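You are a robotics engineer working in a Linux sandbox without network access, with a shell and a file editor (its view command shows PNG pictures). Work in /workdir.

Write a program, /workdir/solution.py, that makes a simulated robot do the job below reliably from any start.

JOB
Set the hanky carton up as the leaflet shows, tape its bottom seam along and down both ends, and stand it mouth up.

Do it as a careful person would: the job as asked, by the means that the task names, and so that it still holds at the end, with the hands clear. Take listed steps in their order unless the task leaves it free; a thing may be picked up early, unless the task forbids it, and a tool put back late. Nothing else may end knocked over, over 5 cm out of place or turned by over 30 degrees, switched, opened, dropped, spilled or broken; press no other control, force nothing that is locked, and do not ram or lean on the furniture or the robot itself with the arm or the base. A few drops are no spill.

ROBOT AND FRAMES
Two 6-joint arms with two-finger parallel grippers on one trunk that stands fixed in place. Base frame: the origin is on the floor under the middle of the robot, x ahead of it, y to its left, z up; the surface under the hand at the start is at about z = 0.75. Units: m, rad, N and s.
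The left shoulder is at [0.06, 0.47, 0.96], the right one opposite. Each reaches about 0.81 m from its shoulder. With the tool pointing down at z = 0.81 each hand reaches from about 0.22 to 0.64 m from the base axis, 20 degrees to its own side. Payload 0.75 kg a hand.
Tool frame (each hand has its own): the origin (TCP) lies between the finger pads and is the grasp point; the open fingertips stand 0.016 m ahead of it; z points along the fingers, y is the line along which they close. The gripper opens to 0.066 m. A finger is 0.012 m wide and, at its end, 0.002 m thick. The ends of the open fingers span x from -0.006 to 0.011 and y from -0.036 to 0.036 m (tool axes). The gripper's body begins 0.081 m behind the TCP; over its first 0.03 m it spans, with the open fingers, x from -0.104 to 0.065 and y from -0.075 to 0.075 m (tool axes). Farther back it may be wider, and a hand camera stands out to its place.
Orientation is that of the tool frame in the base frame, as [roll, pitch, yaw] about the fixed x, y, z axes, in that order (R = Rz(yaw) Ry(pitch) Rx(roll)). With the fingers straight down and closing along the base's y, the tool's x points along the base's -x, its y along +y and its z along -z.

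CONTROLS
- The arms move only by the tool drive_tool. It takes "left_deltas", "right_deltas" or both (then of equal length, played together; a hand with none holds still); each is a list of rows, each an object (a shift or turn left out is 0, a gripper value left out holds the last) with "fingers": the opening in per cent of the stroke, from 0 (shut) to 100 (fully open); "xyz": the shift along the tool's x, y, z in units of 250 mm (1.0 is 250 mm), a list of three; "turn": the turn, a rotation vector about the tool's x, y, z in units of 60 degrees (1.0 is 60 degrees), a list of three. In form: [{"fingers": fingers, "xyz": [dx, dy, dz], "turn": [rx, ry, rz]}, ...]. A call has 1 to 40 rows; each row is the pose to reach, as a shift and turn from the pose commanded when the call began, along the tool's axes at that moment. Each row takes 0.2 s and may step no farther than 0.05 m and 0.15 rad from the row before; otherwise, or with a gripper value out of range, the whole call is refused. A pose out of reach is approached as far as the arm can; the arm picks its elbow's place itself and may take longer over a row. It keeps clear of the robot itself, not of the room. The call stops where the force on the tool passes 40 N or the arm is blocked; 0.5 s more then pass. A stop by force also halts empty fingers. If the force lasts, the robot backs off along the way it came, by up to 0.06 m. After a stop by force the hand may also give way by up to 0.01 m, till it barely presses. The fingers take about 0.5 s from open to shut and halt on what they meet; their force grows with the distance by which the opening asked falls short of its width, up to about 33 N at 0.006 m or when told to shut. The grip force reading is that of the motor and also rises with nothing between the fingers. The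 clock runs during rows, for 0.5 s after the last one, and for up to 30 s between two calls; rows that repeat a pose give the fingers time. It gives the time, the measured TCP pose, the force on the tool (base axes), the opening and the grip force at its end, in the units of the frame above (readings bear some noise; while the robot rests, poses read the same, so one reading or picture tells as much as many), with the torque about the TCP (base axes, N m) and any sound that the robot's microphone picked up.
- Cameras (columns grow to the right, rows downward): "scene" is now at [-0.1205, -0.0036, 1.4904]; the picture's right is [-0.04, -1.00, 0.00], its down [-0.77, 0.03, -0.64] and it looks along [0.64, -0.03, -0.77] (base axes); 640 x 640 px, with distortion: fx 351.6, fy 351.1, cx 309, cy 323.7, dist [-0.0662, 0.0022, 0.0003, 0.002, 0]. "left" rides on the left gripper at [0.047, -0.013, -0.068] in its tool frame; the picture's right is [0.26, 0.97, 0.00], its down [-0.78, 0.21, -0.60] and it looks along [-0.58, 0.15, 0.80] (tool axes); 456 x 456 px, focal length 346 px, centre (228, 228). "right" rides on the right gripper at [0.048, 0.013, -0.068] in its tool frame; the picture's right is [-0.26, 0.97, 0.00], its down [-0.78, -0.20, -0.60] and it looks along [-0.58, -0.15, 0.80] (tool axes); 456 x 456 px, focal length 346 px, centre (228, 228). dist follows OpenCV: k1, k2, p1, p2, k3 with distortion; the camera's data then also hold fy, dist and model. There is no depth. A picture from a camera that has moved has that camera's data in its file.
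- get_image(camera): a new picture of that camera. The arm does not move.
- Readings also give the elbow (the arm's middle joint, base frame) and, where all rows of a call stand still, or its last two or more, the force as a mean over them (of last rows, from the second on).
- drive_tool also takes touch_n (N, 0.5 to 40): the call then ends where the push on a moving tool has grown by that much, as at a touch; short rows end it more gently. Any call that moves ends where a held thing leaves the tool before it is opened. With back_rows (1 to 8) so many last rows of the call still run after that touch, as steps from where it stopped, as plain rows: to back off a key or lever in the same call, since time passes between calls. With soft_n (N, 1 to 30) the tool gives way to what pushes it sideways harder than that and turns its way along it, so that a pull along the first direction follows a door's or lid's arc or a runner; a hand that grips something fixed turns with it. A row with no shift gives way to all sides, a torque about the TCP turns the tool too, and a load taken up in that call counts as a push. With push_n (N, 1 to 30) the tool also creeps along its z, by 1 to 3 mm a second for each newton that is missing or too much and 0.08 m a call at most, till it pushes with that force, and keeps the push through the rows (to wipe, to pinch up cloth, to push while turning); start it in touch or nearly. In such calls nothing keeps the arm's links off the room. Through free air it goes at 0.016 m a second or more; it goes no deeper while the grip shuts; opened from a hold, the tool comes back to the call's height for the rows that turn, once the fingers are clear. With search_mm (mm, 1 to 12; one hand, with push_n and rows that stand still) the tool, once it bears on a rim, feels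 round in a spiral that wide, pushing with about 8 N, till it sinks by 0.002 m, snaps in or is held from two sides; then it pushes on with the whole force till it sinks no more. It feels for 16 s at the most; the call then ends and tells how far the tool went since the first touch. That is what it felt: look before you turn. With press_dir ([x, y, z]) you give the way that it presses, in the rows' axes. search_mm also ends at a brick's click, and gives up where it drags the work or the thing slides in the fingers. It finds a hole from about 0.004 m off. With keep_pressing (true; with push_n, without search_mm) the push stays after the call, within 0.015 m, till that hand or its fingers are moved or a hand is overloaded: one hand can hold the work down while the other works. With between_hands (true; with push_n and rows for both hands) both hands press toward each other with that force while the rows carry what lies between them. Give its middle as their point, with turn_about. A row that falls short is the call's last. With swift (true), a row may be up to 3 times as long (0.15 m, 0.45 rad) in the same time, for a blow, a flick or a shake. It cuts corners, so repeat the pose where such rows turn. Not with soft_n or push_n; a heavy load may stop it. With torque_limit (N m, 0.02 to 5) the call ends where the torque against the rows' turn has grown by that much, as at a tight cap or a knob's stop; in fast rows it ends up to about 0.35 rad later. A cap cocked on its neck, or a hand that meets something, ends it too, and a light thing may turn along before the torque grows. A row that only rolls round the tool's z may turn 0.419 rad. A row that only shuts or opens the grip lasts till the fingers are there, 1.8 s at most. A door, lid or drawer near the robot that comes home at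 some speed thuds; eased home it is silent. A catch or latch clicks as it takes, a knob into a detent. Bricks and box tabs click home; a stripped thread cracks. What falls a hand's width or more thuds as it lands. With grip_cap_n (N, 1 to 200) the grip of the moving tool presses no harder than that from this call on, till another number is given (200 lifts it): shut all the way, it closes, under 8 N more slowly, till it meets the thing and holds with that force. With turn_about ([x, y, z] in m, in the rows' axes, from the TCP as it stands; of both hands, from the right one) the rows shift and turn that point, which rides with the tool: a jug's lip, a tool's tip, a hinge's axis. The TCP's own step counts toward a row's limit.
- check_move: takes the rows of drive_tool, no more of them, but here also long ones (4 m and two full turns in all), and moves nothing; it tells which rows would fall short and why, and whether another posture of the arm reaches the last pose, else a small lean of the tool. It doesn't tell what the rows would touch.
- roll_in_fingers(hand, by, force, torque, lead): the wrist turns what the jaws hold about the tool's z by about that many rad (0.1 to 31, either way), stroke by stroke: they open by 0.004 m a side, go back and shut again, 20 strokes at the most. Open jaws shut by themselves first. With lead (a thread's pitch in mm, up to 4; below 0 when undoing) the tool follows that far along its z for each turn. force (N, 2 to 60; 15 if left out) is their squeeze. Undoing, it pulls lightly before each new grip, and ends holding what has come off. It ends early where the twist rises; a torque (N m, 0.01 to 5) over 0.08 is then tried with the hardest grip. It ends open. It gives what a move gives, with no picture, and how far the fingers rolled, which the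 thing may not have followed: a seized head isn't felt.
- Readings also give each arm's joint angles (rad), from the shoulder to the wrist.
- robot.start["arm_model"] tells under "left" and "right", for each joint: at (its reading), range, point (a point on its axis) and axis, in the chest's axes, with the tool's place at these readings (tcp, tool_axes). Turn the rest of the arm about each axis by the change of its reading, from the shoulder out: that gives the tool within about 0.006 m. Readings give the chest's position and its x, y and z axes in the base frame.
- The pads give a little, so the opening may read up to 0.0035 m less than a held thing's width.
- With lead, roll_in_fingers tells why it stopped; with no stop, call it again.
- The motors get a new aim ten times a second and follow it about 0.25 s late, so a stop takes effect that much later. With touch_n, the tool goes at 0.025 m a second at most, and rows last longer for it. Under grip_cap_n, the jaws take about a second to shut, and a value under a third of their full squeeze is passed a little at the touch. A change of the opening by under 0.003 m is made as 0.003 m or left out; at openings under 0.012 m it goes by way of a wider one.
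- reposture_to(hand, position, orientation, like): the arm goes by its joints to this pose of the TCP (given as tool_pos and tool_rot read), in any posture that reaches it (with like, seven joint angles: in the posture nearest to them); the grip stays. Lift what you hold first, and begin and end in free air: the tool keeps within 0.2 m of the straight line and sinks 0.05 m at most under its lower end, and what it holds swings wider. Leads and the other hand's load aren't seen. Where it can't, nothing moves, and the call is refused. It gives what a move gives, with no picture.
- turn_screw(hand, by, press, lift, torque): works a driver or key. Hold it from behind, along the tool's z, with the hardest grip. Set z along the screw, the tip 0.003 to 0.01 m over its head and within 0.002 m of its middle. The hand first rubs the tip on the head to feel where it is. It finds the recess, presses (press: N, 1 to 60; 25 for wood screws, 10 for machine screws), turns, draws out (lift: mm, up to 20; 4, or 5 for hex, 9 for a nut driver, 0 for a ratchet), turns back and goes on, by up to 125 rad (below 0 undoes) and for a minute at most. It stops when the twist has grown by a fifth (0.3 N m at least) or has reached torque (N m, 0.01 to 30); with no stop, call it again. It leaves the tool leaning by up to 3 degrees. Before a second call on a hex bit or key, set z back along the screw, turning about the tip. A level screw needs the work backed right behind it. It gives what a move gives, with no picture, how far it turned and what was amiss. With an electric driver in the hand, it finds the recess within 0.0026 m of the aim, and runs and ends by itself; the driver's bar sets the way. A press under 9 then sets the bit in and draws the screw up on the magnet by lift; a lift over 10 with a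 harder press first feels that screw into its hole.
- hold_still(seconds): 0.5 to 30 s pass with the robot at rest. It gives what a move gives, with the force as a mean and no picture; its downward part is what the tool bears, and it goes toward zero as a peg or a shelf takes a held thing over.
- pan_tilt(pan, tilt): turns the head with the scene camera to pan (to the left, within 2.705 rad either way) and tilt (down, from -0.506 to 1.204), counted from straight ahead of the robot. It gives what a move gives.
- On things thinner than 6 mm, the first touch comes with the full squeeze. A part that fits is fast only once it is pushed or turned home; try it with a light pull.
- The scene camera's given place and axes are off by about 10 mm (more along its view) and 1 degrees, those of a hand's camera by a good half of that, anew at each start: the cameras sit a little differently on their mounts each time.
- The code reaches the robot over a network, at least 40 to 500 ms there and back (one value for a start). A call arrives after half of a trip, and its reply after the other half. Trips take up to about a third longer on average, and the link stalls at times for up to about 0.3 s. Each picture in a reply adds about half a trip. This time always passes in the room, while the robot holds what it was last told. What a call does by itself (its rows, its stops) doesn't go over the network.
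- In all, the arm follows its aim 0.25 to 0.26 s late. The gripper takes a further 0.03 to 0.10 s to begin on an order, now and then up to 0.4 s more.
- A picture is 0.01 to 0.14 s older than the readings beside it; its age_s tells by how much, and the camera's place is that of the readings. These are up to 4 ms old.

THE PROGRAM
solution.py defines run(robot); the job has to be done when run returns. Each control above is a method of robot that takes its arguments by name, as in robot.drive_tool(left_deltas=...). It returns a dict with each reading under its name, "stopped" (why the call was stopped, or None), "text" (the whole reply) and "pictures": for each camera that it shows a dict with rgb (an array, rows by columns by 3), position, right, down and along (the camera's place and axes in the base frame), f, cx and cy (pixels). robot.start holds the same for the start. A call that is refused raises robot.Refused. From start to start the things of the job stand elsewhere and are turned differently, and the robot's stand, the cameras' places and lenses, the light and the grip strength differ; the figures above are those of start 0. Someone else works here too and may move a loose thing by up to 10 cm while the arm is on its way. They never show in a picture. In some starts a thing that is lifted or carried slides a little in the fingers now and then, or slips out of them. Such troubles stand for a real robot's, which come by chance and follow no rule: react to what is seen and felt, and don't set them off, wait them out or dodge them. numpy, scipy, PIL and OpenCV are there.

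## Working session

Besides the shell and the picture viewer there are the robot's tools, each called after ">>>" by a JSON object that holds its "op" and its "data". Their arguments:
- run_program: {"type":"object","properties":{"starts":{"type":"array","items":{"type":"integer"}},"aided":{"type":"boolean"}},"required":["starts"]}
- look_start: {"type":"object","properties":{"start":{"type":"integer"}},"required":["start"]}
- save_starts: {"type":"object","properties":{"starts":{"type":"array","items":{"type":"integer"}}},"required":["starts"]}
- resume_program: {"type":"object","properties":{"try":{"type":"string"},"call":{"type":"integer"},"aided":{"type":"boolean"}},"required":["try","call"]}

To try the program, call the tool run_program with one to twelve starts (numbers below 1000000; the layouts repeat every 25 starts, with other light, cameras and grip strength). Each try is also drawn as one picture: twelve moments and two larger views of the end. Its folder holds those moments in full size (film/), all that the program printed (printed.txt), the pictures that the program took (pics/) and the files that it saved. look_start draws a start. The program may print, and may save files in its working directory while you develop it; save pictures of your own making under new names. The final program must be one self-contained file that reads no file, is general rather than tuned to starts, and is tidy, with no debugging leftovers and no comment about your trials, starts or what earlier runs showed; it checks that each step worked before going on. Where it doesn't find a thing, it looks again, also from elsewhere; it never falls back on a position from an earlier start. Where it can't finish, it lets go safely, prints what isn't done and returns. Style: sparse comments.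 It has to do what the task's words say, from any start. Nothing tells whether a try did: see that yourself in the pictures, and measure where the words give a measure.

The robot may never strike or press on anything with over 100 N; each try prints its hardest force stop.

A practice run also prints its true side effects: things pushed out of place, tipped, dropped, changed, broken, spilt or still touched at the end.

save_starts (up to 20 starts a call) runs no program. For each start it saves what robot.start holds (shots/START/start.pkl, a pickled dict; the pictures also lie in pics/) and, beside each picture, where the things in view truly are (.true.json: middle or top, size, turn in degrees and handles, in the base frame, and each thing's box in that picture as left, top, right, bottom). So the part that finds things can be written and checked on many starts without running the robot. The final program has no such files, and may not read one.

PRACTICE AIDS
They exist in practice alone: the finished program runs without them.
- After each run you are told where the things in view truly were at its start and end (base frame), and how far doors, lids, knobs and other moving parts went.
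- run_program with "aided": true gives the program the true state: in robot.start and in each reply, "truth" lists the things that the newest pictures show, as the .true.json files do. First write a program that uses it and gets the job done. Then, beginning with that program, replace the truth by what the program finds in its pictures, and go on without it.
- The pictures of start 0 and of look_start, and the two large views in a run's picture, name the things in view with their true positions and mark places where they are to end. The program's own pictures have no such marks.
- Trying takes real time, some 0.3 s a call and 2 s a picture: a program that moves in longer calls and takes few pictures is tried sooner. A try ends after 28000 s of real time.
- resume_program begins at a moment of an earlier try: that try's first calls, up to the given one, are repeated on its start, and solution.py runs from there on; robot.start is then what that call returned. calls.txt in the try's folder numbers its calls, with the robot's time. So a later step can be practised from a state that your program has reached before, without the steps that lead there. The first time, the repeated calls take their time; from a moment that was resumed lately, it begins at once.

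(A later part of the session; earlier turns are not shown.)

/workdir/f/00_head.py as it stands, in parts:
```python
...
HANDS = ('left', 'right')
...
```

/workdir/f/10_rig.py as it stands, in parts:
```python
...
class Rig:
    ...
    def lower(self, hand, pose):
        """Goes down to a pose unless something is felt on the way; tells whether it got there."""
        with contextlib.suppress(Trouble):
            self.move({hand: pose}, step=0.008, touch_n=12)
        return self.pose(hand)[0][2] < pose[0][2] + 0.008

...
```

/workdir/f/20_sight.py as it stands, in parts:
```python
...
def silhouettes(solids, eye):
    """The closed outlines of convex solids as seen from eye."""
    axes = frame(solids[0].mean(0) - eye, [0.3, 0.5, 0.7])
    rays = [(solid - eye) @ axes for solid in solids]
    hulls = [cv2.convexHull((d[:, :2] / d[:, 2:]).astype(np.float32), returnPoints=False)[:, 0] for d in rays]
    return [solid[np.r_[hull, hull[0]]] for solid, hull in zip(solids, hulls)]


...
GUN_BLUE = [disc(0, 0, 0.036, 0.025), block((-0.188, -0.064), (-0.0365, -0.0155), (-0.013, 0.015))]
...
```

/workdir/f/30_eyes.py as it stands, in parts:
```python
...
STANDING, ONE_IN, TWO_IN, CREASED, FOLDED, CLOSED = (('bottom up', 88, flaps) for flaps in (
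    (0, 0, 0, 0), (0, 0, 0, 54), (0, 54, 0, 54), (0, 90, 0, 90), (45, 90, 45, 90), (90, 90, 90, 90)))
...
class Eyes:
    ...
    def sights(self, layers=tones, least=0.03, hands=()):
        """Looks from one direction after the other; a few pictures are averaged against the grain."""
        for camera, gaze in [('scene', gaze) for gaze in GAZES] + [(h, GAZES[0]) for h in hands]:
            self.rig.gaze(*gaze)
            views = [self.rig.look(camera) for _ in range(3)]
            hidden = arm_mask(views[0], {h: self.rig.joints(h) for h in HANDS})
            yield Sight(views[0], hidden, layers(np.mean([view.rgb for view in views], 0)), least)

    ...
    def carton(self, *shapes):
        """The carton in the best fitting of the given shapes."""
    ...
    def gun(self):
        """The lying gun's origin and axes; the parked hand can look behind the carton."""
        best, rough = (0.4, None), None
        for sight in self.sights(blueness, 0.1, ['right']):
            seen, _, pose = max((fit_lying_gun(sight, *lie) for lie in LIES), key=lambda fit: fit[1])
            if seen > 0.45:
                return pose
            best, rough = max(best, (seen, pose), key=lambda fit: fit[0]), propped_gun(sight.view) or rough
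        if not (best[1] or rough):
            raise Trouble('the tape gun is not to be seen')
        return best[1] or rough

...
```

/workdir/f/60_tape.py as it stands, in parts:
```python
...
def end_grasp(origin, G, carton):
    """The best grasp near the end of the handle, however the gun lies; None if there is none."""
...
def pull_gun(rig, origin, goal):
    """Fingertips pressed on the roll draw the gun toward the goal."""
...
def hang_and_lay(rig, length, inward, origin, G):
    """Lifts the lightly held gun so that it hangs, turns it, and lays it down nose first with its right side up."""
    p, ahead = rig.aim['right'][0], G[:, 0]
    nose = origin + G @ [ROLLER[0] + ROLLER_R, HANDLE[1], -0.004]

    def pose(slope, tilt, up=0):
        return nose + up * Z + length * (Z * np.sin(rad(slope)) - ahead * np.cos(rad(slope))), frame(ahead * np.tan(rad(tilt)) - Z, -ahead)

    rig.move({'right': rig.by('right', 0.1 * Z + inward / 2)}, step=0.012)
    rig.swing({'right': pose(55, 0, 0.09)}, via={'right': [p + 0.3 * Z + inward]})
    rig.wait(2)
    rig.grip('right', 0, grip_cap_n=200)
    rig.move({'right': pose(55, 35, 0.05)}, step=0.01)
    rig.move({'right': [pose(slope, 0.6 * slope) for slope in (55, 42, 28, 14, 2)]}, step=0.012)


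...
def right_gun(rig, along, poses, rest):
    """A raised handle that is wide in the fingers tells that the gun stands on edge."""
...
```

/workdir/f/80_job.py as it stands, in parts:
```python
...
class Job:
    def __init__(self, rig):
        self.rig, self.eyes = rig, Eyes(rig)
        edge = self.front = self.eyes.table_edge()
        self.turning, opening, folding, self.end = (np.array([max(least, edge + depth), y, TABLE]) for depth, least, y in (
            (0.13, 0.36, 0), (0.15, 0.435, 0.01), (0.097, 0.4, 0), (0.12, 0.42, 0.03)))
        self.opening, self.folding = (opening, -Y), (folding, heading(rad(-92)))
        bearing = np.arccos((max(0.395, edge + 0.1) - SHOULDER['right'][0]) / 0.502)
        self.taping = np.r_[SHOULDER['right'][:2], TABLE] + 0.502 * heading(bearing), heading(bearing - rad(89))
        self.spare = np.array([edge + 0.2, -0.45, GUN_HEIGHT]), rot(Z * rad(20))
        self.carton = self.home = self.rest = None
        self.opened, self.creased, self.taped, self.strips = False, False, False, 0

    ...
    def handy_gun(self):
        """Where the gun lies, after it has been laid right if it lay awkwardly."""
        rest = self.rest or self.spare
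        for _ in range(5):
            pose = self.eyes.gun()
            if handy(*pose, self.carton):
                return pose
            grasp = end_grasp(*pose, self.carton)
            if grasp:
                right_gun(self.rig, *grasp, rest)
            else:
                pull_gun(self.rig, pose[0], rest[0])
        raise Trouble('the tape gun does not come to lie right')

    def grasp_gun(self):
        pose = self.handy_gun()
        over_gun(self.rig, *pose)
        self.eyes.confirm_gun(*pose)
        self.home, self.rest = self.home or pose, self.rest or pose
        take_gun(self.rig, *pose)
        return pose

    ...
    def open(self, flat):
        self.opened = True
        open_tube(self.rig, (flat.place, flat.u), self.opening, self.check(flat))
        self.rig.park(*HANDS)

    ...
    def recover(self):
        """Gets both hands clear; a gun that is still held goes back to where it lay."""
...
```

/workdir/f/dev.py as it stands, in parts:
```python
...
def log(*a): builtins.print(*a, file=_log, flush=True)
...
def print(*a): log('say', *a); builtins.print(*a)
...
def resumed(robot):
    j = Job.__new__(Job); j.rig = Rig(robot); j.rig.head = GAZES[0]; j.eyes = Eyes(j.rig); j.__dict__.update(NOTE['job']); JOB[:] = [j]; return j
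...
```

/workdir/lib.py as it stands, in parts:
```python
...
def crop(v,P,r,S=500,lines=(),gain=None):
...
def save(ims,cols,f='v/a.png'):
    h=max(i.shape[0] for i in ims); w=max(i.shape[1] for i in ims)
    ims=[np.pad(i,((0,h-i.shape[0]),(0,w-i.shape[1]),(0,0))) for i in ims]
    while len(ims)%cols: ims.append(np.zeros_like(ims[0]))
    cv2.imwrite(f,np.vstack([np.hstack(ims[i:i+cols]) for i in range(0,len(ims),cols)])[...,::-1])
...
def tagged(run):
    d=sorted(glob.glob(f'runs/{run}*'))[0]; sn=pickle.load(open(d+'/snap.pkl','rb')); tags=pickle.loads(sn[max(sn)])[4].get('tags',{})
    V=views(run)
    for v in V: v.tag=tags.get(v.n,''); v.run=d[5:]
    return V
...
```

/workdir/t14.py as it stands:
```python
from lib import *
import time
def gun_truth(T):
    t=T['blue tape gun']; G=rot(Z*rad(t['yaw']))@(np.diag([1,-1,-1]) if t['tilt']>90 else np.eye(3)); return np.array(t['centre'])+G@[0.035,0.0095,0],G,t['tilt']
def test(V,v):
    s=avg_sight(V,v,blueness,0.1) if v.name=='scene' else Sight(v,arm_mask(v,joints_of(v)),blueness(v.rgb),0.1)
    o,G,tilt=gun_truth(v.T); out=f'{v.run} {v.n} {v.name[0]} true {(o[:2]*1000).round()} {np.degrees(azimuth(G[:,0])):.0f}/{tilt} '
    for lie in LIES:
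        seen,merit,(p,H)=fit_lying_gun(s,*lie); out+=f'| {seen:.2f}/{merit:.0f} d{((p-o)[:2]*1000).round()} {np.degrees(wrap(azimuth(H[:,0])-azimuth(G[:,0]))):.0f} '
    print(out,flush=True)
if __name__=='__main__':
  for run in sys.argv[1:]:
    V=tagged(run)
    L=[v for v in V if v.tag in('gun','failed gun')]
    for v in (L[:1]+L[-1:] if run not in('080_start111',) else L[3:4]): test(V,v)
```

```bash
cd /workdir && cat > t18.py <<'E'
from lib import *
from t14 import test,gun_truth
V=tagged('097'); D={v.n:v for v in V}
print([(v.n,v.name[0]) for v in V if 240<v.n<302])
for n in (252,256,260,268,272,276):
    if n in D: test(V,D[n])
ims=[]
for n in (252,264,280,268):
    v=D[n]; o,G,_=gun_truth(v.T)
    L=silhouettes([o+b@G.T for b in GUN_BLUE],v.p)
    ims.append(crop(v,o-0.04*G[:,0],70 if v.name=='scene' else 260,400,L))
save(ims,4)
E
timeout 550 python3 t18.py 2>&1 | head -40
```

```text
[(250, 's'), (251, 's'), (252, 's'), (254, 's'), (255, 's'), (256, 's'), (258, 's'), (259, 's'), (260, 's'), (262, 'r'), (263, 'r'), (264, 'r'), (266, 's'), (267, 's'), (268, 's'), (270, 's'), (271, 's'), (272, 's'), (274, 's'), (275, 's'), (276, 's'), (278, 'r'), (279, 'r'), (280, 'r'), (286, 's'), (287, 's'), (288, 's'), (290, 's'), (291, 's'), (292, 's'), (294, 's'), (295, 's'), (296, 's'), (298, 'r'), (299, 'r'), (300, 'r')]
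097_start124 252 s true [ 467. -322.] 179/176 | 0.20/13 d[ 169. -339.] -177 | 0.44/33 d[ 0. -1.] 1 
097_start124 256 s true [ 467. -322.] 179/176 | 0.18/8 d[ 4. -4.] -16 | 0.42/31 d[ 1. -3.] 1 
097_start124 260 s true [ 467. -322.] 179/176 | 0.23/24 d[53. 51.] -139 | 0.44/36 d[-0.  1.] 1 
097_start124 268 s true [ 467. -322.] 179/176 | 0.19/12 d[108. -30.] -167 | 0.43/32 d[ 1. -1.] 1 
097_start124 272 s true [ 467. -322.] 179/176 | 0.16/5 d[ 5. -4.] -16 | 0.38/27 d[ 1. -3.] 1 
097_start124 276 s true [ 467. -322.] 179/176 | 0.17/9 d[52. 50.] -139 | 0.42/34 d[0. 1.] 1 
```

View /workdir/v/a.png

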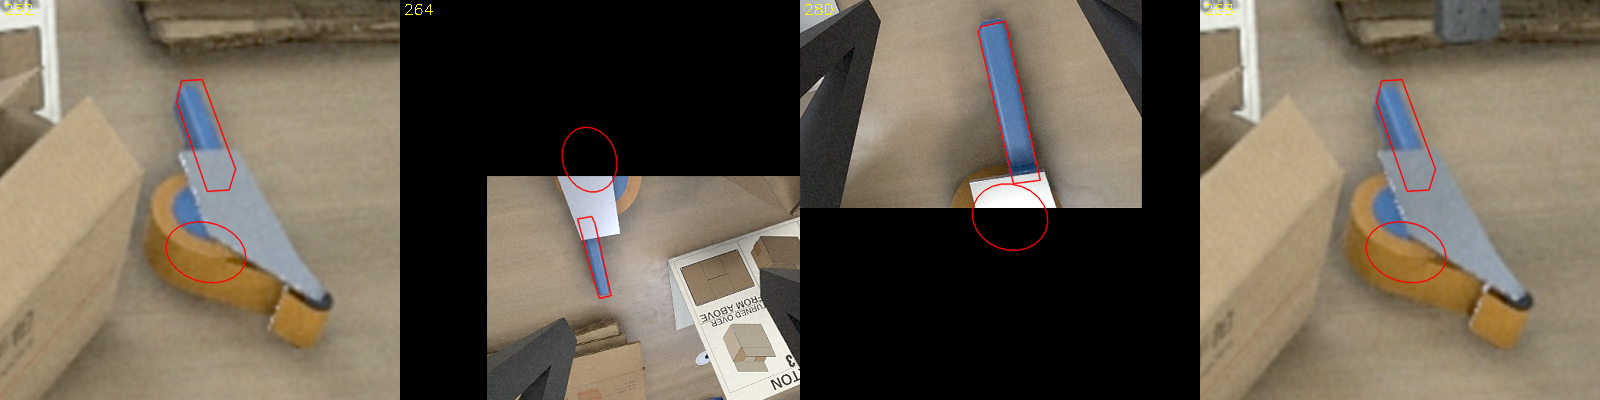

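```bash
cd /workdir && python3 - <<'E'
p='f/30_eyes.py'; s=open(p).read()
s=s.replace("""        best, rough = (0.4, None), None
        for sight in self.sights(blueness, 0.1, ['right']):
            seen,""","""        best, rough = (0.38, None), None
        for sight in self.sights(blueness, 0.1, ['right']):
            if best[1] and sight.view.name in HANDS:
                break
            seen,""")
open(p,'w').write(s)
p='f/60_tape.py'; s=open(p).read()
s=s.replace("for slope in (55, 42, 28, 14, 2)]}, step=0.012)","for slope in (55, 42, 28, 14, 5)]}, step=0.012)")
open(p,'w').write(s)
E
grep -n "tail\|call" runs/097_start124/calls.txt | head -3; ./LL 097 225 345 | head -60; cat build.py | head -30
```

```text
225 see bottom up [384 -99] -44 W89 [48 93 48 90] q0.54/421 d[4 1] 2 W=89 bB=46 fB=50 lB=91 rB=92  (6s)
240 see gun [835 -379] -23 d[284 -78] 157.0/90 (50s)
-- right_gun
241 sw r[665 -334 885] e[0 2 -1] F[0 0 1] w66 W=89 bB=46 fB=50 lB=91 rB=92 [331 -151 875] -44/90
243 m r[665 -336 883] e[-0 -0 -3] F[4 1 1] W=89 bB=46 fB=50 lB=91 rB=92 [331 -151 875] -44/90
244 m r[682 -340 800] e[-0 3 -1] F[-5 -2 -0] W=89 bB=46 fB=50 lB=91 rB=92 [331 -151 875] -44/90
244 low r[682 -340 800] e[-0 3 -1] F[-5 -2 -0] w66 W=89 bB=46 fB=50 lB=91 rB=92 [331 -151 875] -44/90
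245 g r[684 -341 800] e[2 2 -1] F[-2 -1 2] w34 W=89 bB=46 fB=50 lB=91 rB=92 [331 -151 875] -44/90
-- tip_over
246 m r[604 -359 814] e[0 0 -2] F[0 -0 -0] W=89 bB=46 fB=50 lB=91 rB=92 [331 -151 875] -44/90
247 g r[604 -359 813] e[-0 0 -3] F[0 0 1] w66 W=89 bB=46 fB=50 lB=91 rB=92 [331 -151 875] -44/90
248 m r[564 -381 934] e[0 2 1] F[4 1 -2] W=89 bB=46 fB=50 lB=91 rB=92 [331 -151 875] -44/90
249 sw r[432 -354 1131] e[-1 -0 3] F[0 1 -0] w66 W=89 bB=46 fB=50 lB=91 rB=92 [331 -151 875] -44/90
264 see gun [750 -329] -2 d[283 -7] 179.0/176 (42s)
265 sw r[670 -350 911] e[-1 2 -2] F[0 -1 3] w66 W=89 bB=46 fB=50 lB=91 rB=92 [331 -151 875] -44/90
280 see gun [717 -378] -1 FLIPPED d[250 -57] 179.0/176 (39s)
say trouble the tape gun has moved
-- withdraw
281 m l[434 354 1121] e[0 -0 -0] F[2 -0 2] W=89 bB=46 fB=50 lB=91 rB=92 [331 -151 875] -44/90
282 m l[426 369 1196] e[0 -1 -2] F[-4 0 -4] W=89 bB=46 fB=50 lB=91 rB=92 [331 -151 875] -44/90
283 sw l[433 354 1130] e[-1 0 2] F[2 -1 1] w42 r[434 -353 1131] e[0 1 2] F[5 1 2] w66 W=89 bB=46 fB=50 lB=91 rB=92 [331 -151 875] 
300 see gun [733 -308] -2 d[266 14] 179.0/176 (41s)
-- right_gun
301 sw r[580 -329 892] e[3 0 1] F[-0 0 1] w66 W=89 bB=46 fB=50 lB=91 rB=92 [331 -151 875] -44/90
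303 m r[579 -330 889] e[1 -0 -2] F[2 1 0] W=89 bB=46 fB=50 lB=91 rB=92 [331 -151 875] -44/90
304 m r[580 -330 801] e[2 -1 -0] F[2 0 2] W=89 bB=46 fB=50 lB=91 rB=92 [331 -151 875] -44/90
304 low r[580 -330 801] e[2 -1 -0] F[2 0 2] w66 W=89 bB=46 fB=50 lB=91 rB=92 [331 -151 875] -44/90
305 g r[578 -331 797] e[0 -2 -4] F[2 -0 3] w25 W=89 bB=46 fB=50 lB=91 rB=92 [331 -151 875] -44/90
306 m r[540 -340 896] e[1 -0 -5] F[6 2 -3] W=89 bB=46 fB=50 lB=91 rB=92 [331 -151 875] -44/90
307 sw r[416 -419 1087] e[-0 -0 -1] F[4 1 -3] w23 W=89 bB=46 fB=50 lB=91 rB=92 [331 -151 875] -44/90
308 wait W=89 bB=46 fB=50 lB=91 rB=92 [331 -151 875] -44/90
309 g r[416 -419 1087] e[-1 -0 -1] F[4 1 -2] w22 W=89 bB=46 fB=50 lB=91 rB=92 [331 -151 875] -44/90
310 m r[415 -421 1047] e[-2 -1 -1] F[4 1 -3] W=89 bB=46 fB=50 lB=91 rB=92 [331 -151 875] -44/90
  !! 311 drive_tool stopped in row 13 (right hand): the held thing left the tool; the commanded pose is now the measured one
312 g r[363 -410 946] e[0 0 -0] F[0 0 1] w66 W=89 bB=46 fB=50 lB=91 rB=92 [331 -151 875] -44/90
say trouble stopped in row 13 (right hand): the held thing left the tool; the commanded pose is now the measured one
-- withdraw
313 m l[434 355 1122] e[-0 0 -0] F[-2 -0 -2] W=89 bB=46 fB=50 lB=91 rB=92 [331 -151 875] -44/90
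314 m l[425 371 1200] e[-1 1 1] F[-3 1 -3] W=89 bB=46 fB=50 lB=91 rB=92 [331 -151 875] -44/90
315 sw l[432 355 1133] e[-2 2 5] F[4 -0 2] w66 r[433 -353 1131] e[-1 0 3] F[-3 -0 -2] w66 W=89 bB=46 fB=50 lB=91 rB=92 [331 -151 8
320 see gun [450 -464] -52 FLIPPED d[8 4] -53.0/176 (12s)
-- right_gun
321 sw r[381 -335 859] e[1 -1 1] F[-0 1 1] w66 W=89 bB=46 fB=50 lB=91 rB=92 [331 -151 875] -44/90
322 m r[381 -335 858] e[1 -1 1] F[0 -0 1] W=89 bB=46 fB=50 lB=91 rB=92 [331 -151 875] -44/90
323 m r[375 -327 769] e[0 -0 0] F[1 -0 2] W=89 bB=46 fB=50 lB=91 rB=92 [331 -151 875] -44/90
323 low r[375 -327 769] e[0 -0 0] F[1 -0 2] w66 W=89 bB=46 fB=50 lB=91 rB=92 [331 -151 875] -44/90
324 g r[374 -326 767] e[-1 -0 -2] F[1 -1 1] w22 W=89 bB=46 fB=50 lB=91 rB=92 [331 -151 875] -44/90
325 m r[374 -326 869] e[-0 -0 -0] F[1 -0 -5] W=89 bB=46 fB=50 lB=91 rB=92 [331 -151 875] -44/90
326 sw r[415 -420 1084] e[-1 -1 -4] F[-4 -0 -6] w22 W=89 bB=46 fB=50 lB=91 rB=92 [331 -151 875] -44/90
327 wait W=89 bB=46 fB=50 lB=91 rB=92 [331 -151 875] -44/90
328 g r[416 -420 1085] e[-0 -1 -3] F[-4 -0 -6] w22 W=89 bB=46 fB=50 lB=91 rB=92 [331 -151 875] -44/90
329 m r[414 -420 1046] e[-2 -1 -2] F[4 0 -3] W=89 bB=46 fB=50 lB=91 rB=92 [331 -151 875] -44/90
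  !! 330 drive_tool stopped in row 28 (right hand): the force on the tool passed its limit at 40 N (the readings are from after th
331 g r[304 -400 793] e[0 -0 0] F[0 0 1] w66 W=89 bB=46 fB=50 lB=91 rB=92 [331 -151 875] -44/90
say trouble stopped in row 28 (right hand): the force on the tool passed its limit at 40 N (the readings are from after the stop);
-- withdraw
332 m l[434 354 1123] e[-0 -1 0] F[3 -1 1] W=89 bB=46 fB=50 lB=91 rB=92 [331 -151 875] -44/90
333 m l[424 371 1198] e[-2 0 -1] F[-4 0 -3] W=89 bB=46 fB=50 lB=91 rB=92 [331 -151 875] -44/90
334 sw l[432 354 1131] e[-2 0 3] F[4 -0 2] w66 r[431 -355 1130] e[-2 -1 2] F[-3 -1 -1] w66 W=89 bB=46 fB=50 lB=91 rB=92 [331 -151 
import sys,glob,pickle,py_compile
# build.py main.py [try call]
src=''.join(open(f).read() for f in sorted(glob.glob('f/[0-8]*.py')))
res=None
if len(sys.argv)>2:
    res=(int(sys.argv[3]),pickle.load(open(glob.glob(f'runs/{sys.argv[2]}*')[0]+'/snap.pkl','rb'))[int(sys.argv[3])])
open('solution.py','w').write(src+f'\nRESUME={res!r}\n'+open('f/dev.py').read()+'\n'+open(sys.argv[1]).read()); py_compile.compile('solution.py',doraise=True)
```

```bash
cd /workdir && python3 - <<'E'
p='f/60_tape.py'; s=open(p).read()
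s=s.replace("for slope in (55, 42, 28, 14, 5)]}, step=0.012)","for slope in (55, 42, 28, 16)]}, step=0.012)\n    rig.lower('right', pose(4, 2))")
open(p,'w').write(s)
E
python3 build.py m/k.py 092_start124 197 && echo ok
```

```text
ok
```

>>> {"op": "resume_program", "data": {"try": "092_start124", "call": 197, "aided": true}}

```text
start 124: the program ran to its end; ended at 1283 s after 328 calls; force stops 0; side effects: none; picture: runs/098_start124/film.png
truly, at the start (base frame, m): hanky carton middle [0.358, -0.075, 0.751], turned -72.0 degrees; blue tape gun middle [0.418, -0.407, 0.779], turned -9.0 degrees; hanky carton left wall middle [0.347, -0.041, 0.757], turned to 2.0 degrees (shut 90.0, open 0.0); hanky carton left top flap middle [0.43, -0.015, 0.757], turned to 0.0 degrees (shut 90.0, open 0.0); hanky carton back wall middle [0.4, -0.208, 0.76], turned to 178.0 degrees (shut 90.0, open 0.0); hanky carton left bottom flap middle [0.265, -0.067, 0.757], turned to 0.0 degrees (shut 90.0, open 0.0); hanky carton front top flap middle [0.444, -0.047, 0.751], turned to 0.0 degrees (shut 90.0, open 0.0); hanky carton back bottom flap middle [0.314, -0.235, 0.76], turned to 0.0 degrees (shut 90.0, open 0.0); hanky carton back top flap middle [0.486, -0.181, 0.76], turned to 0.0 degrees (shut 90.0, open 0.0); hanky carton front bottom flap middle [0.272, -0.102, 0.751], turned to 0.0 degrees (shut 90.0, open 0.0); carton leaflet middle [0.711, -0.004, 0.883], turned -85.0 degrees; marker pen middle [0.555, 0.325, 0.759], turned 7.0 degrees; flat cup carton first short base flap middle [0.764, -0.421, 0.786], turned to 0.1 degrees (shut 90.0, open 0.0); used tissue carton first short base flap middle [0.792, -0.407, 0.818], turned to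 -8.8 degrees (shut 90.0, open 0.0); flat cup carton second long base flap middle [0.764, -0.456, 0.783], turned to 0.0 degrees (shut 90.0, open 0.0); flat tea carton first short base flap middle [0.768, -0.423, 0.774], turned to 0.1 degrees (shut 90.0, open 0.0)
truly, at the end (base frame, m): hanky carton middle [0.324, -0.144, 0.875], turned -44.0 degrees; hanky carton right bottom flap middle [0.428, -0.143, 0.926], turned to 91.7 degrees (shut 90.0, open 0.0); hanky carton front bottom flap middle [0.343, -0.124, 0.953], turned to 49.6 degrees (shut 90.0, open 0.0); hanky carton right wall middle [0.452, -0.168, 0.875], turned to 87.5 degrees (shut 90.0, open 0.0); hanky carton back bottom flap middle [0.41, -0.063, 0.955], turned to 45.4 degrees (shut 90.0, open 0.0); new tape roll middle [0.555, 0.415, 0.774], turned -90.0 degrees; hanky carton left bottom flap middle [0.323, -0.046, 0.926], turned to 91.2 degrees (shut 90.0, open 0.0); hanky carton right top flap middle [0.452, -0.168, 0.788], turned to 0.1 degrees (shut 90.0, open 0.0); marker pen middle [0.555, 0.325, 0.759], turned 7.0 degrees; hanky carton back wall middle [0.427, -0.045, 0.875], turned to 92.5 degrees (shut 90.0, open 0.0); hanky carton front top flap middle [0.324, -0.143, 0.785], turned to 1.3 degrees (shut 90.0, open 0.0); blue tape gun middle [0.673, -0.316, 0.779], turned 102.0 degrees; hanky carton left wall middle [0.299, -0.02, 0.875], turned to 87.5 degrees (shut 90.0, open 0.0)
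truly, parts that move: hanky carton left wall turns from 90 (shut) to 0 (open) degrees: 2 at the start, 2 to 89 on the way, 87.5 at the end; hanky carton left top flap turns from 90 (shut) to 0 (open) degrees: 0 at the start, 0 to 0 on the way, 0 at the end; hanky carton back wall turns from 90 (shut) to 0 (open) degrees: 178 at the start, 91 to 178 on the way, 92.5 at the end; hanky carton left bottom flap turns from 90 (shut) to 0 (open) degrees: 0 at the start, 0 to 91.3 on the way, 91.2 at the end; hanky carton front top flap turns from 90 (shut) to 0 (open) degrees: 0 at the start, 0 to 1.4 on the way, 1.3 at the end; hanky carton back bottom flap turns from 90 (shut) to 0 (open) degrees: 0 at the start, 0 to 45.5 on the way, 45.4 at the end; hanky carton back top flap turns from 90 (shut) to 0 (open) degrees: 0 at the start, 0 to 1.7 on the way, 1.5 at the end; hanky carton front bottom flap turns from 90 (shut) to 0 (open) degrees: 0 at the start, 0 to 49.7 on the way, 49.6 at the end
```

```bash
cd /workdir && grep -E "^say|see gun|^-- |!!" runs/098_start124/printed.txt | cut -c1-130 | head -70
```

```text
(no output)
```

```bash
cd /workdir && ./LL 098 198 600 | grep -E "^say|see gun|^-- |!!" | cut -c1-130 | head -70
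```

```text
204 see gun [459 -399] -9 d[5 4] -9.0/0 (8s)
208 see gun [459 -401] -9 d[5 2] -9.0/0 (8s)
-- take_gun
  !! 215 drive_tool heard: thud
-- withdraw
say landed [601 -334 777] -72.0 176 [589 -240 771]
236 see gun [608 -369] -72 FLIPPED d[6 1] -72.0/176 (34s)
-- right_gun
254 see gun [452 -396] -9 d[4 4] -9.0/0 (7s)
258 see gun [452 -398] -9 d[4 2] -9.0/0 (10s)
-- take_gun
  !! 265 drive_tool heard: thud
-- withdraw
say landed [711 -373 815] -177.0 90 [803 -369 837]
278 see gun [759 -431] -175 d[82 -46] -177.0/90 (16s)
-- pull_gun
291 see gun [618 -377] -167 FLIPPED d[47 -2] -174.0/90 (17s)
-- pull_gun
312 see gun [700 -343] 1 d[270 51] -175.0/90 (40s)
-- right_gun
-- tip_over
324 see gun [361 -414] -163 FLIPPED d[1 -1] -164.0/176 (10s)
-- right_gun
342 see gun [453 -395] -9 d[5 3] -9.0/0 (11s)
346 see gun [453 -396] -9 d[5 2] -9.0/0 (9s)
-- take_gun
  !! 353 drive_tool heard: thud
-- withdraw
say landed [441 -373 779] -87.0 0 [420 -281 779]
362 see gun [455 -407] -87 d[3 -0] -87.0/0 (13s)
-- right_gun
380 see gun [470 -406] -7 d[5 4] -8.0/0 (11s)
384 see gun [470 -406] -8 d[5 3] -8.0/0 (13s)
-- take_gun
  !! 391 drive_tool heard: thud
-- withdraw
say landed [451 -411 777] 106.0 176 [459 -505 771]
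400 see gun [450 -370] 107 FLIPPED d[-1 5] 106.0/176 (12s)
-- right_gun
417 see gun [454 -396] -8 d[5 4] -9.0/0 (10s)
421 see gun [454 -397] -9 d[5 2] -9.0/0 (9s)
-- take_gun
-- withdraw
say landed [626 -348 777] -82.0 176 [630 -253 771]
449 see gun [630 -384] -81 FLIPPED d[8 -0] -82.0/176 (32s)
-- right_gun
  !! 452 drive_tool stopped in row 12 (right hand): the force on the tool change
467 see gun [451 -397] -5 d[4 3] -5.0/0 (13s)
471 see gun [451 -399] -6 d[4 2] -5.0/0 (13s)
-- take_gun
  !! 478 drive_tool heard: thud
-- withdraw
say landed [667 -319 779] 102.0 0 [703 -406 779]
487 see gun [652 -279] 102 d[2 7] 102.0/0 (12s)
-- right_gun
say trouble the tape gun's handle was missed
-- withdraw
501 see gun [657 -278] 102 d[2 7] 102.0/0 (12s)
-- right_gun
say trouble the tape gun's handle was missed
-- withdraw
514 see gun [658 -278] 102 d[1 6] 102.0/0 (12s)
-- right_gun
say trouble the tape gun's handle was missed
-- withdraw
```

```bash
cd /workdir && ./LL 098 486 495 | cut -c1-110 | head -14; cat > t18.py <<'E'
from lib import *
from t14 import test,gun_truth
V=tagged('098'); D={v.n:v for v in V}
v=D[487]; o,G,_=gun_truth(v.T)
save([crop(v,o-0.04*G[:,0],70,500)],1)
E
python3 t18.py
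```

```text
487 see gun [652 -279] 102 d[2 7] 102.0/0 (12s)
-- right_gun
488 sw r[690 -428 866] e[-1 2 -2] F[-0 -1 1] w66 W=88 bB=45 fB=50 lB=91 rB=92 [324 -144 875] -44/90
490 m r[690 -427 865] e[-1 2 -4] F[1 -0 1] W=88 bB=45 fB=50 lB=91 rB=92 [324 -144 875] -44/90
491 m r[708 -424 783] e[-1 2 0] F[-7 0 4] W=88 bB=45 fB=50 lB=91 rB=92 [324 -144 875] -44/90
491 low r[708 -424 783] e[-1 2 0] F[-7 0 4] w65 W=88 bB=45 fB=50 lB=91 rB=92 [324 -144 875] -44/90
492 g r[714 -422 787] e[4 4 4] F[2 0 6] w40 W=88 bB=45 fB=50 lB=91 rB=92 [324 -144 875] -44/90
493 g r[713 -422 786] e[3 4 3] F[-2 -1 2] w66 W=88 bB=45 fB=50 lB=91 rB=92 [324 -144 875] -44/90
say trouble the tape gun's handle was missed
-- withdraw
494 m l[430 358 1139] e[0 2 -0] F[5 0 1] W=88 bB=45 fB=50 lB=91 rB=92 [324 -144 875] -44/90
495 m l[418 377 1213] e[-2 3 -1] F[-3 0 -4] W=88 bB=45 fB=50 lB=91 rB=92 [324 -144 875] -44/90
```

View /workdir/v/a.png

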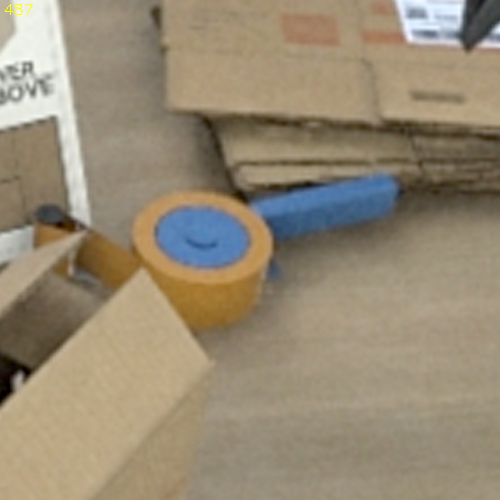

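```bash
cd /workdir && python3 - <<'E'
p='f/80_job.py'; s=open(p).read()
s=s.replace("""            grasp = end_grasp(*pose, self.carton)
            if grasp:
                right_gun(self.rig, *grasp, rest)
            else:
                pull_gun(self.rig, pose[0], rest[0])
""","""            grasp = None if self.hemmed_in else end_grasp(*pose, self.carton)
            self.hemmed_in = bool(grasp)
            if grasp:
                right_gun(self.rig, *grasp, rest)
                self.hemmed_in = False
            else:
                pull_gun(self.rig, pose[0], rest[0])
""")
s=s.replace("self.opened, self.creased, self.taped, self.strips = False, False, False, 0","self.opened = self.creased = self.taped = self.hemmed_in = False\n        self.strips = 0")
s=s.replace('"""Where the gun lies, after it has been laid right if it lay awkwardly."""','"""Where the gun lies, after it has been laid right if it lay awkwardly; after a miss it is first drawn clear."""')
open(p,'w').write(s)
E
cat > m/k2.py <<'E'
def main(robot):
    j=resumed(robot); rig=j.rig; j.hemmed_in=True; j.recover(); j.carton=j.eyes.carton(FOLDED)
    for k in range(3):
        try: j.grasp_gun(); break
        except Trouble as e: log('say trouble',e); j.recover()
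E
python3 build.py m/k2.py 098_start124 493 && echo ok
```

```text
ok
```

>>> {"op": "resume_program", "data": {"try": "098_start124", "call": 493, "aided": true}}

```text
start 124: the program ran to its end; ended at 1335 s after 45 calls; force stops 0; side effects: tape gun is still touched; picture: runs/099_start124/film.png
truly, at the start (base frame, m): hanky carton middle [0.358, -0.075, 0.751], turned -72.0 degrees; blue tape gun middle [0.418, -0.407, 0.779], turned -9.0 degrees; hanky carton left wall middle [0.347, -0.041, 0.757], turned to 2.0 degrees (shut 90.0, open 0.0); hanky carton left top flap middle [0.43, -0.015, 0.757], turned to 0.0 degrees (shut 90.0, open 0.0); hanky carton back wall middle [0.4, -0.208, 0.76], turned to 178.0 degrees (shut 90.0, open 0.0); hanky carton left bottom flap middle [0.265, -0.067, 0.757], turned to 0.0 degrees (shut 90.0, open 0.0); hanky carton front top flap middle [0.444, -0.047, 0.751], turned to 0.0 degrees (shut 90.0, open 0.0); hanky carton back bottom flap middle [0.314, -0.235, 0.76], turned to 0.0 degrees (shut 90.0, open 0.0); hanky carton back top flap middle [0.486, -0.181, 0.76], turned to 0.0 degrees (shut 90.0, open 0.0); hanky carton front bottom flap middle [0.272, -0.102, 0.751], turned to 0.0 degrees (shut 90.0, open 0.0); carton leaflet middle [0.711, -0.004, 0.883], turned -85.0 degrees; marker pen middle [0.555, 0.325, 0.759], turned 7.0 degrees; flat cup carton first short base flap middle [0.764, -0.421, 0.786], turned to 0.1 degrees (shut 90.0, open 0.0); used tissue carton first short base flap middle [0.792, -0.407, 0.818], turned to -8.8 degrees (shut 90.0, open 0.0); flat cup carton second long base flap middle [0.764, -0.456, 0.783], turned to 0.0 degrees (shut 90.0, open 0.0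); flat tea carton first short base flap middle [0.768, -0.423, 0.774], turned to 0.1 degrees (shut 90.0, open 0.0)
truly, at the end (base frame, m): hanky carton middle [0.324, -0.144, 0.875], turned -44.0 degrees; blue tape gun middle [0.421, -0.408, 0.779], turned -8.0 degrees; hanky carton front top flap middle [0.324, -0.143, 0.785], turned to 1.3 degrees (shut 90.0, open 0.0); hanky carton right bottom flap middle [0.428, -0.143, 0.926], turned to 91.7 degrees (shut 90.0, open 0.0); hanky carton front bottom flap middle [0.343, -0.124, 0.953], turned to 49.6 degrees (shut 90.0, open 0.0); new tape roll middle [0.555, 0.415, 0.774], turned -90.0 degrees; hanky carton back top flap middle [0.427, -0.045, 0.785], turned to 1.5 degrees (shut 90.0, open 0.0); marker pen middle [0.555, 0.325, 0.759], turned 7.0 degrees; flat sock carton second long base flap middle [0.766, -0.46, 0.776], turned to -0.4 degrees (shut 90.0, open 0.0); flat tea carton first short base flap middle [0.769, -0.422, 0.773], turned to 0.5 degrees (shut 90.0, open 0.0); flat sock carton first short base flap middle [0.769, -0.407, 0.78], turned to 0.6 degrees (shut 90.0, open 0.0); flat tea carton second long base flap middle [0.769, -0.445, 0.77], turned to -0.4 degrees (shut 90.0, open 0.0); hanky carton back wall middle [0.427, -0.045, 0.875], turned to 92.5 degrees (shut 90.0, open 0.0); flat cup carton second long base flap middle [0.77, -0.451, 0.783], turned to -0.1 degrees (shut 90.0, open 0.0); flat cup carton first short base flap middle [0.772, -0.416, 0.786], turned to 0.3 degrees (shut 90.0, open 0.0); flat candle carton second long base flap middle [0.775, -0.453, 0.758], turned to -0.2 degrees (shut 90.0, open 0.0)
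truly, parts that move: hanky carton left wall turns from 90 (shut) to 0 (open) degrees: 2 at the start, 2 to 89 on the way, 87.5 at the end; hanky carton left top flap turns from 90 (shut) to 0 (open) degrees: 0 at the start, 0 to 0 on the way, 0 at the end; hanky carton back wall turns from 90 (shut) to 0 (open) degrees: 178 at the start, 91 to 178 on the way, 92.5 at the end; hanky carton left bottom flap turns from 90 (shut) to 0 (open) degrees: 0 at the start, 0 to 91.3 on the way, 91.2 at the end; hanky carton front top flap turns from 90 (shut) to 0 (open) degrees: 0 at the start, 0 to 1.4 on the way, 1.3 at the end; hanky carton back bottom flap turns from 90 (shut) to 0 (open) degrees: 0 at the start, 0 to 45.5 on the way, 45.4 at the end; hanky carton back top flap turns from 90 (shut) to 0 (open) degrees: 0 at the start, 0 to 1.7 on the way, 1.5 at the end; hanky carton front bottom flap turns from 90 (shut) to 0 (open) degrees: 0 at the start, 0 to 49.7 on the way, 49.6 at the end
```

```bash
cd /workdir && cat f/00_head.py
```

```text
import collections
import contextlib
import itertools
import re

import cv2
import numpy as np
from scipy.ndimage import map_coordinates, maximum_filter
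from scipy.optimize import minimize
from scipy.sparse import coo_matrix
from scipy.sparse.csgraph import connected_components
from scipy.spatial.transform import Rotation

X, Y, Z = np.eye(3)
HANDS = ('left', 'right')
SIDE = {'left': -1, 'right': 1}
TABLE = 0.75
OPEN = 0.066
TIP = 0.016
LONG, SHORT, HIGH, FLAP = 0.21, 0.14, 0.11, 0.07
LID = TABLE + FLAP + HIGH + 0.003
FLAT_TOP = TABLE + 0.0115
SHOULDER = {'left': np.array([0.06, 0.47, 0.96]), 'right': np.array([0.06, -0.47, 0.96])}
LIMITS = np.array([[-3.05, 3.05], [-1.81, 1.22], [0.2, 3.1], [-3.05, 3.05], [-1.83, 2.19], [-3.05, 3.05]])
CHAIN = ((2, (0, 0, 0)), (1, (0.06, 0, 0.3)), (1, (0, 0, 0.2)), (2, (0, 0, 0.1)), (1, (0, 0, 0.105)), (2, (0, 0, 0.095)))
STIFFNESS = np.array([80, 110, 110, 52, 100, 11])
FRICTION = np.radians([0.1, 0.75, 0.4, 0.22, 0.25, 0.25])
FIRST_SAG, FULL_SAG = np.radians([[0, -0.37, -0.12, 0, 0, 0], [0, -0.8, -0.36, 0, 0, 0]])
rad = np.radians
norm = np.linalg.norm


class Trouble(Exception):
    pass


class OutOfReach(Trouble):
    pass


# ---------------------------------------------------------------- geometry

def unit(v):
    return np.asarray(v, float) / norm(v)


def rot(v):
    return cv2.Rodrigues(np.array(v, float))[0]


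def rvec(R):
    return Rotation.from_matrix(R).as_rotvec()


def wrap(a):
    return (a + np.pi) % (2 * np.pi) - np.pi


def heading(a):
    return np.array([np.cos(a), np.sin(a), 0])


def azimuth(v):
    return np.arctan2(v[1], v[0])


def frame(z, x):
    z = unit(z)
    x = unit(x - z * (z @ x))
    return np.array([x, np.cross(z, x), z]).T


def block(*ranges):
    return np.array(list(itertools.product(*ranges)))


def tool(tip, R, point=(0, 0, TIP)):
    return tip - R @ point, R


def stands(old, new, n):
    """Steps from one stand to another; a stand is a middle and a level axis."""
    turn = wrap(azimuth(new[1]) - azimuth(old[1]))
    return [(old[0] + t * (new[0] - old[0]), rot(Z * turn * t) @ old[1]) for t in np.linspace(0, 1, n + 1)[1:]]


def fk(hand, q):
    p, R, points, axes = SHOULDER[hand], np.eye(3), [], []
    for (axis, link), angle in zip(CHAIN, q):
        a = Z * SIDE[hand] if axis == 2 else Y
        points.append(p)
        axes.append(R @ a)
        R = R @ rot(a * angle)
        p = p + R @ link
    return p, R, np.c_[np.cross(axes, p - np.array(points)), axes].T


def postures(hand, p, R):
    """Both wrist solutions for a tool pose, and the reach that is left."""
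    s, upper, crook = SIDE[hand], np.hypot(0.06, 0.3), np.arctan2(0.06, 0.3)
    w = p - 0.2 * R[:, 2] - SHOULDER[hand]
    bend = np.arccos(np.clip((w @ w - upper ** 2 - 0.09) / (0.6 * upper), -1, 1))
    waist = azimuth(w)
    lift = np.arctan2(np.hypot(w[0], w[1]), w[2]) - np.arctan2(0.3 * np.sin(bend), upper + 0.3 * np.cos(bend)) - crook
    M = (rot(Z * waist) @ rot(Y * (lift + bend + crook))).T @ R
    a, b, c = s * np.arctan2(M[1, 2], M[0, 2]), np.arccos(np.clip(M[2, 2], -1, 1)), s * np.arctan2(M[2, 1], -M[2, 0])
    arm = [s * waist, lift, bend + crook]
    return np.array([arm + [a, b, c], arm + [wrap(a + np.pi), -b, wrap(c + np.pi)]]), upper + 0.3 - norm(w)


def ik(hand, p, R, near):
    return min(postures(hand, p, R)[0], key=lambda q: np.abs(wrap(q - near))[3:] @ [3, 1, 1])


def allowed(q, margin=0.08):
    return np.all(q > LIMITS[:, 0] + margin) and np.all(q < LIMITS[:, 1] - margin)


def posture(hand, pose, bend):
    """The joints for a pose, with the wrist bent to the given side if its range allows."""
    return max(postures(hand, *pose)[0], key=lambda q: 2 * allowed(q, 0.03) + (bend * q[4] > 0))


def between(a, b, step=0.04, turn=0.12, n=None):
    shift, spin = b[0] - a[0], rvec(b[1] @ a[1].T)
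    n = n or int(max(1, np.ceil(norm(shift) / step), np.ceil(norm(spin) / turn)))
    return [(a[0] + shift * k / n, rot(spin * k / n) @ a[1]) for k in range(1, n + 1)]


# ---------------------------------------------------------------- cameras

class View:
    """A picture with its camera; R's columns are right, down and along."""

    def __init__(self, data, name, q=None):
        self.name, self.q, self.rgb = name, q, np.asarray(data['rgb'], np.uint8)
        self.K = np.array([[data['f'], 0, data['cx'] - 0.5], [0, data.get('fy', data['f']), data['cy'] - 0.5], [0, 0, 1]])
        self.dist = np.array(data.get('dist', np.zeros(5)), float)
        self.p = self.told_p = np.array(data['position'], float)
        self.R = self.told_R = Rotation.from_matrix(np.array([data[k] for k in ('right', 'down', 'along')]).T).as_matrix()

    def correct(self, error):
        p, R = self.told_p, self.told_R
        if self.q is not None:
            p0, R0, _ = fk(self.name, self.q)
            p1, R1, _ = fk(self.name, self.q + error[6:])
            p, R = p1 + R1 @ R0.T @ (p - p0), R1 @ R0.T @ R
        self.p, self.R = p + R @ error[:3], R @ rot(error[3:6])
        return self

    def local_rays(self, uv):
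        xy = cv2.undistortPoints(np.array(uv, float).reshape(-1, 1, 2), self.K, self.dist)[:, 0]
        rays = np.c_[xy, np.ones(len(xy))]
        return rays / norm(rays, axis=1, keepdims=True)

    def project(self, points):
        d = (np.asarray(points) - self.p) @ self.R
        depth = np.maximum(d[..., 2], 0.4 * norm(d, axis=-1))
        x, y = d[..., 0] / depth, d[..., 1] / depth
        k1, k2, p1, p2, k3 = self.dist
        r = x * x + y * y
        s = 1 + r * (k1 + r * (k2 + r * k3))
        x, y = x * s + 2 * p1 * x * y + p2 * (r + 2 * x * x), y * s + p1 * (r + 2 * y * y) + 2 * p2 * x * y
        uv = np.stack([self.K[0, 0] * x + self.K[0, 2], self.K[1, 1] * y + self.K[1, 2]], -1)
        return np.where((depth == d[..., 2])[..., None], uv, -1e4)


def finger_mask(views):
    """True where a hand's own open fingers don't hide the room."""
    bright = np.percentile([v.rgb.max(2) for v in views], 75, axis=0)
    return cv2.erode((bright > 0.62 * np.median(bright)).astype(np.uint8), np.ones((15, 15)))


def features(view, mask):
    grey = cv2.GaussianBlur(cv2.cvtColor(view.rgb, cv2.COLOR_RGB2GRAY), (0, 0), 0.6)
    grey = np.clip(grey * (200 / np.percentile(grey, 95)), 0, 255).astype(np.uint8)
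    points, codes = cv2.SIFT_create(1500, contrastThreshold=0.015).detectAndCompute(grey, mask)
    if len(points) < 2:
        return np.zeros((0, 3)), None
    return view.local_rays(np.array([k.pt for k in points]) - 0.25), np.sqrt(codes / codes.sum(1, keepdims=True))


def tracks(views):
    """Spots seen in several views: for each sighting its view, its spot and its ray."""
    masks = {h: finger_mask([v for v in views if v.name == h]) for h in HANDS}
    found = [features(v, masks.get(v.name)) for v in views]
    first = np.cumsum([0] + [len(rays) for rays, _ in found])
    links = [np.zeros((2, 0), int)]
    for i, j in itertools.combinations([k for k, f in enumerate(found) if len(f[0]) > 20], 2):
        likeness = found[i][1] @ found[j][1].T
        second, best = np.sqrt(np.maximum(2 - 2 * np.partition(likeness, -2, axis=1)[:, -2:], 0)).T
        a = np.flatnonzero(best < 0.75 * second)
        b = likeness.argmax(1)[a]
        if len(a) >= 12:
            u, w = found[i][0][a], found[j][0][b]
            _, good = cv2.findEssentialMat(u[:, :2] / u[:, 2:], w[:, :2] / w[:, 2:], np.eye(3), cv2.RANSAC, 0.999, 0.003)
            if good is not None and np.count_nonzero(good) >= 10:
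                links.append(np.array([a + first[i], b + first[j]])[:, good.ravel() > 0])
    links = np.hstack(links)
    spot = connected_components(coo_matrix((np.ones(links.shape[1]), links), (first[-1],) * 2), directed=False)[1]
    view = np.repeat(np.arange(len(views)), np.diff(first))
    _, which, count = np.unique(spot * len(views) + view, return_inverse=True, return_counts=True)
    keep = count[which] == 1
    keep &= np.bincount(spot, keep)[spot] >= 3
    return view[keep], np.unique(spot[keep], return_inverse=True)[1], np.vstack([f[0] for f in found])[keep]


def fit_errors(views):
    """Joint offsets and camera mount errors that make all views agree, and how many sightings of each camera then do."""
    view, spot, local = tracks(views)
    gather = coo_matrix((np.ones(len(spot)), (spot, np.arange(len(spot))))).tocsr()
    mount = [0.005] * 3 + [0.008] * 3
    spread = np.r_[np.tile(mount + [0.025, 0.005, 0.005, 0.06, 0.035, 0.04], 2), [0.01] * 3 + [0.02] * 3]
    split = lambda x: {'left': x[:12], 'right': x[12:24], 'scene': x[24:]}

    def misses(x, weight):
        for v in views:
            v.correct(split(x)[v.name])
        eyes = np.array([v.p for v in views])[view]
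        rays = np.einsum('nij,nj->ni', np.array([v.R for v in views])[view], local)
        M = (np.eye(3) - rays[:, :, None] * rays[:, None]) * weight[:, None, None]
        A = (gather @ M.reshape(-1, 9)).reshape(-1, 3, 3) + 1e-9 * np.eye(3)
        d = np.linalg.solve(A, (gather @ np.einsum('nij,nj->ni', M, eyes))[..., None])[spot, :, 0] - eyes
        far = np.maximum((d * rays).sum(1), 0.01)
        return 350 * np.cross(rays, d) / far[:, None], far, eyes[:, 2] + d[:, 2] - FLAT_TOP

    x, weight = np.zeros(30), np.ones(len(spot))
    for scale in np.maximum(25 * 0.72 ** np.arange(18), 0.6):
        for _ in range(2):
            e, far, height = misses(x, weight)
            trust = (far > 0.08) / (1 + (e ** 2).sum(1) / scale ** 2) + 1e-6
            weight = trust / np.maximum(far, 0.08) ** 2
        flat = np.abs(height) < 0.007
        flat = flat * trust / (1 + ((height - np.median(np.r_[0, height[flat]])) / 0.0015) ** 2)
        flat /= flat.sum() + 30
        e, *J = [np.r_[m.ravel(), flat @ z] for m, _, z in (misses(x + d, weight) for d in 1e-6 * np.eye(31, 30, -1))]
        J = (J - e).T / 1e-6
        weighted = J.T * np.r_[np.repeat(trust, 3) / (2 * scale) ** 2, (scale < 3) / 0.0003 ** 2]
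        x = x - np.linalg.solve(weighted @ J + np.diag(spread ** -2), weighted @ e + x / spread ** 2)
    return split(x), collections.Counter(views[k].name for k in view[norm(misses(x, weight)[0], axis=1) < 1])
```

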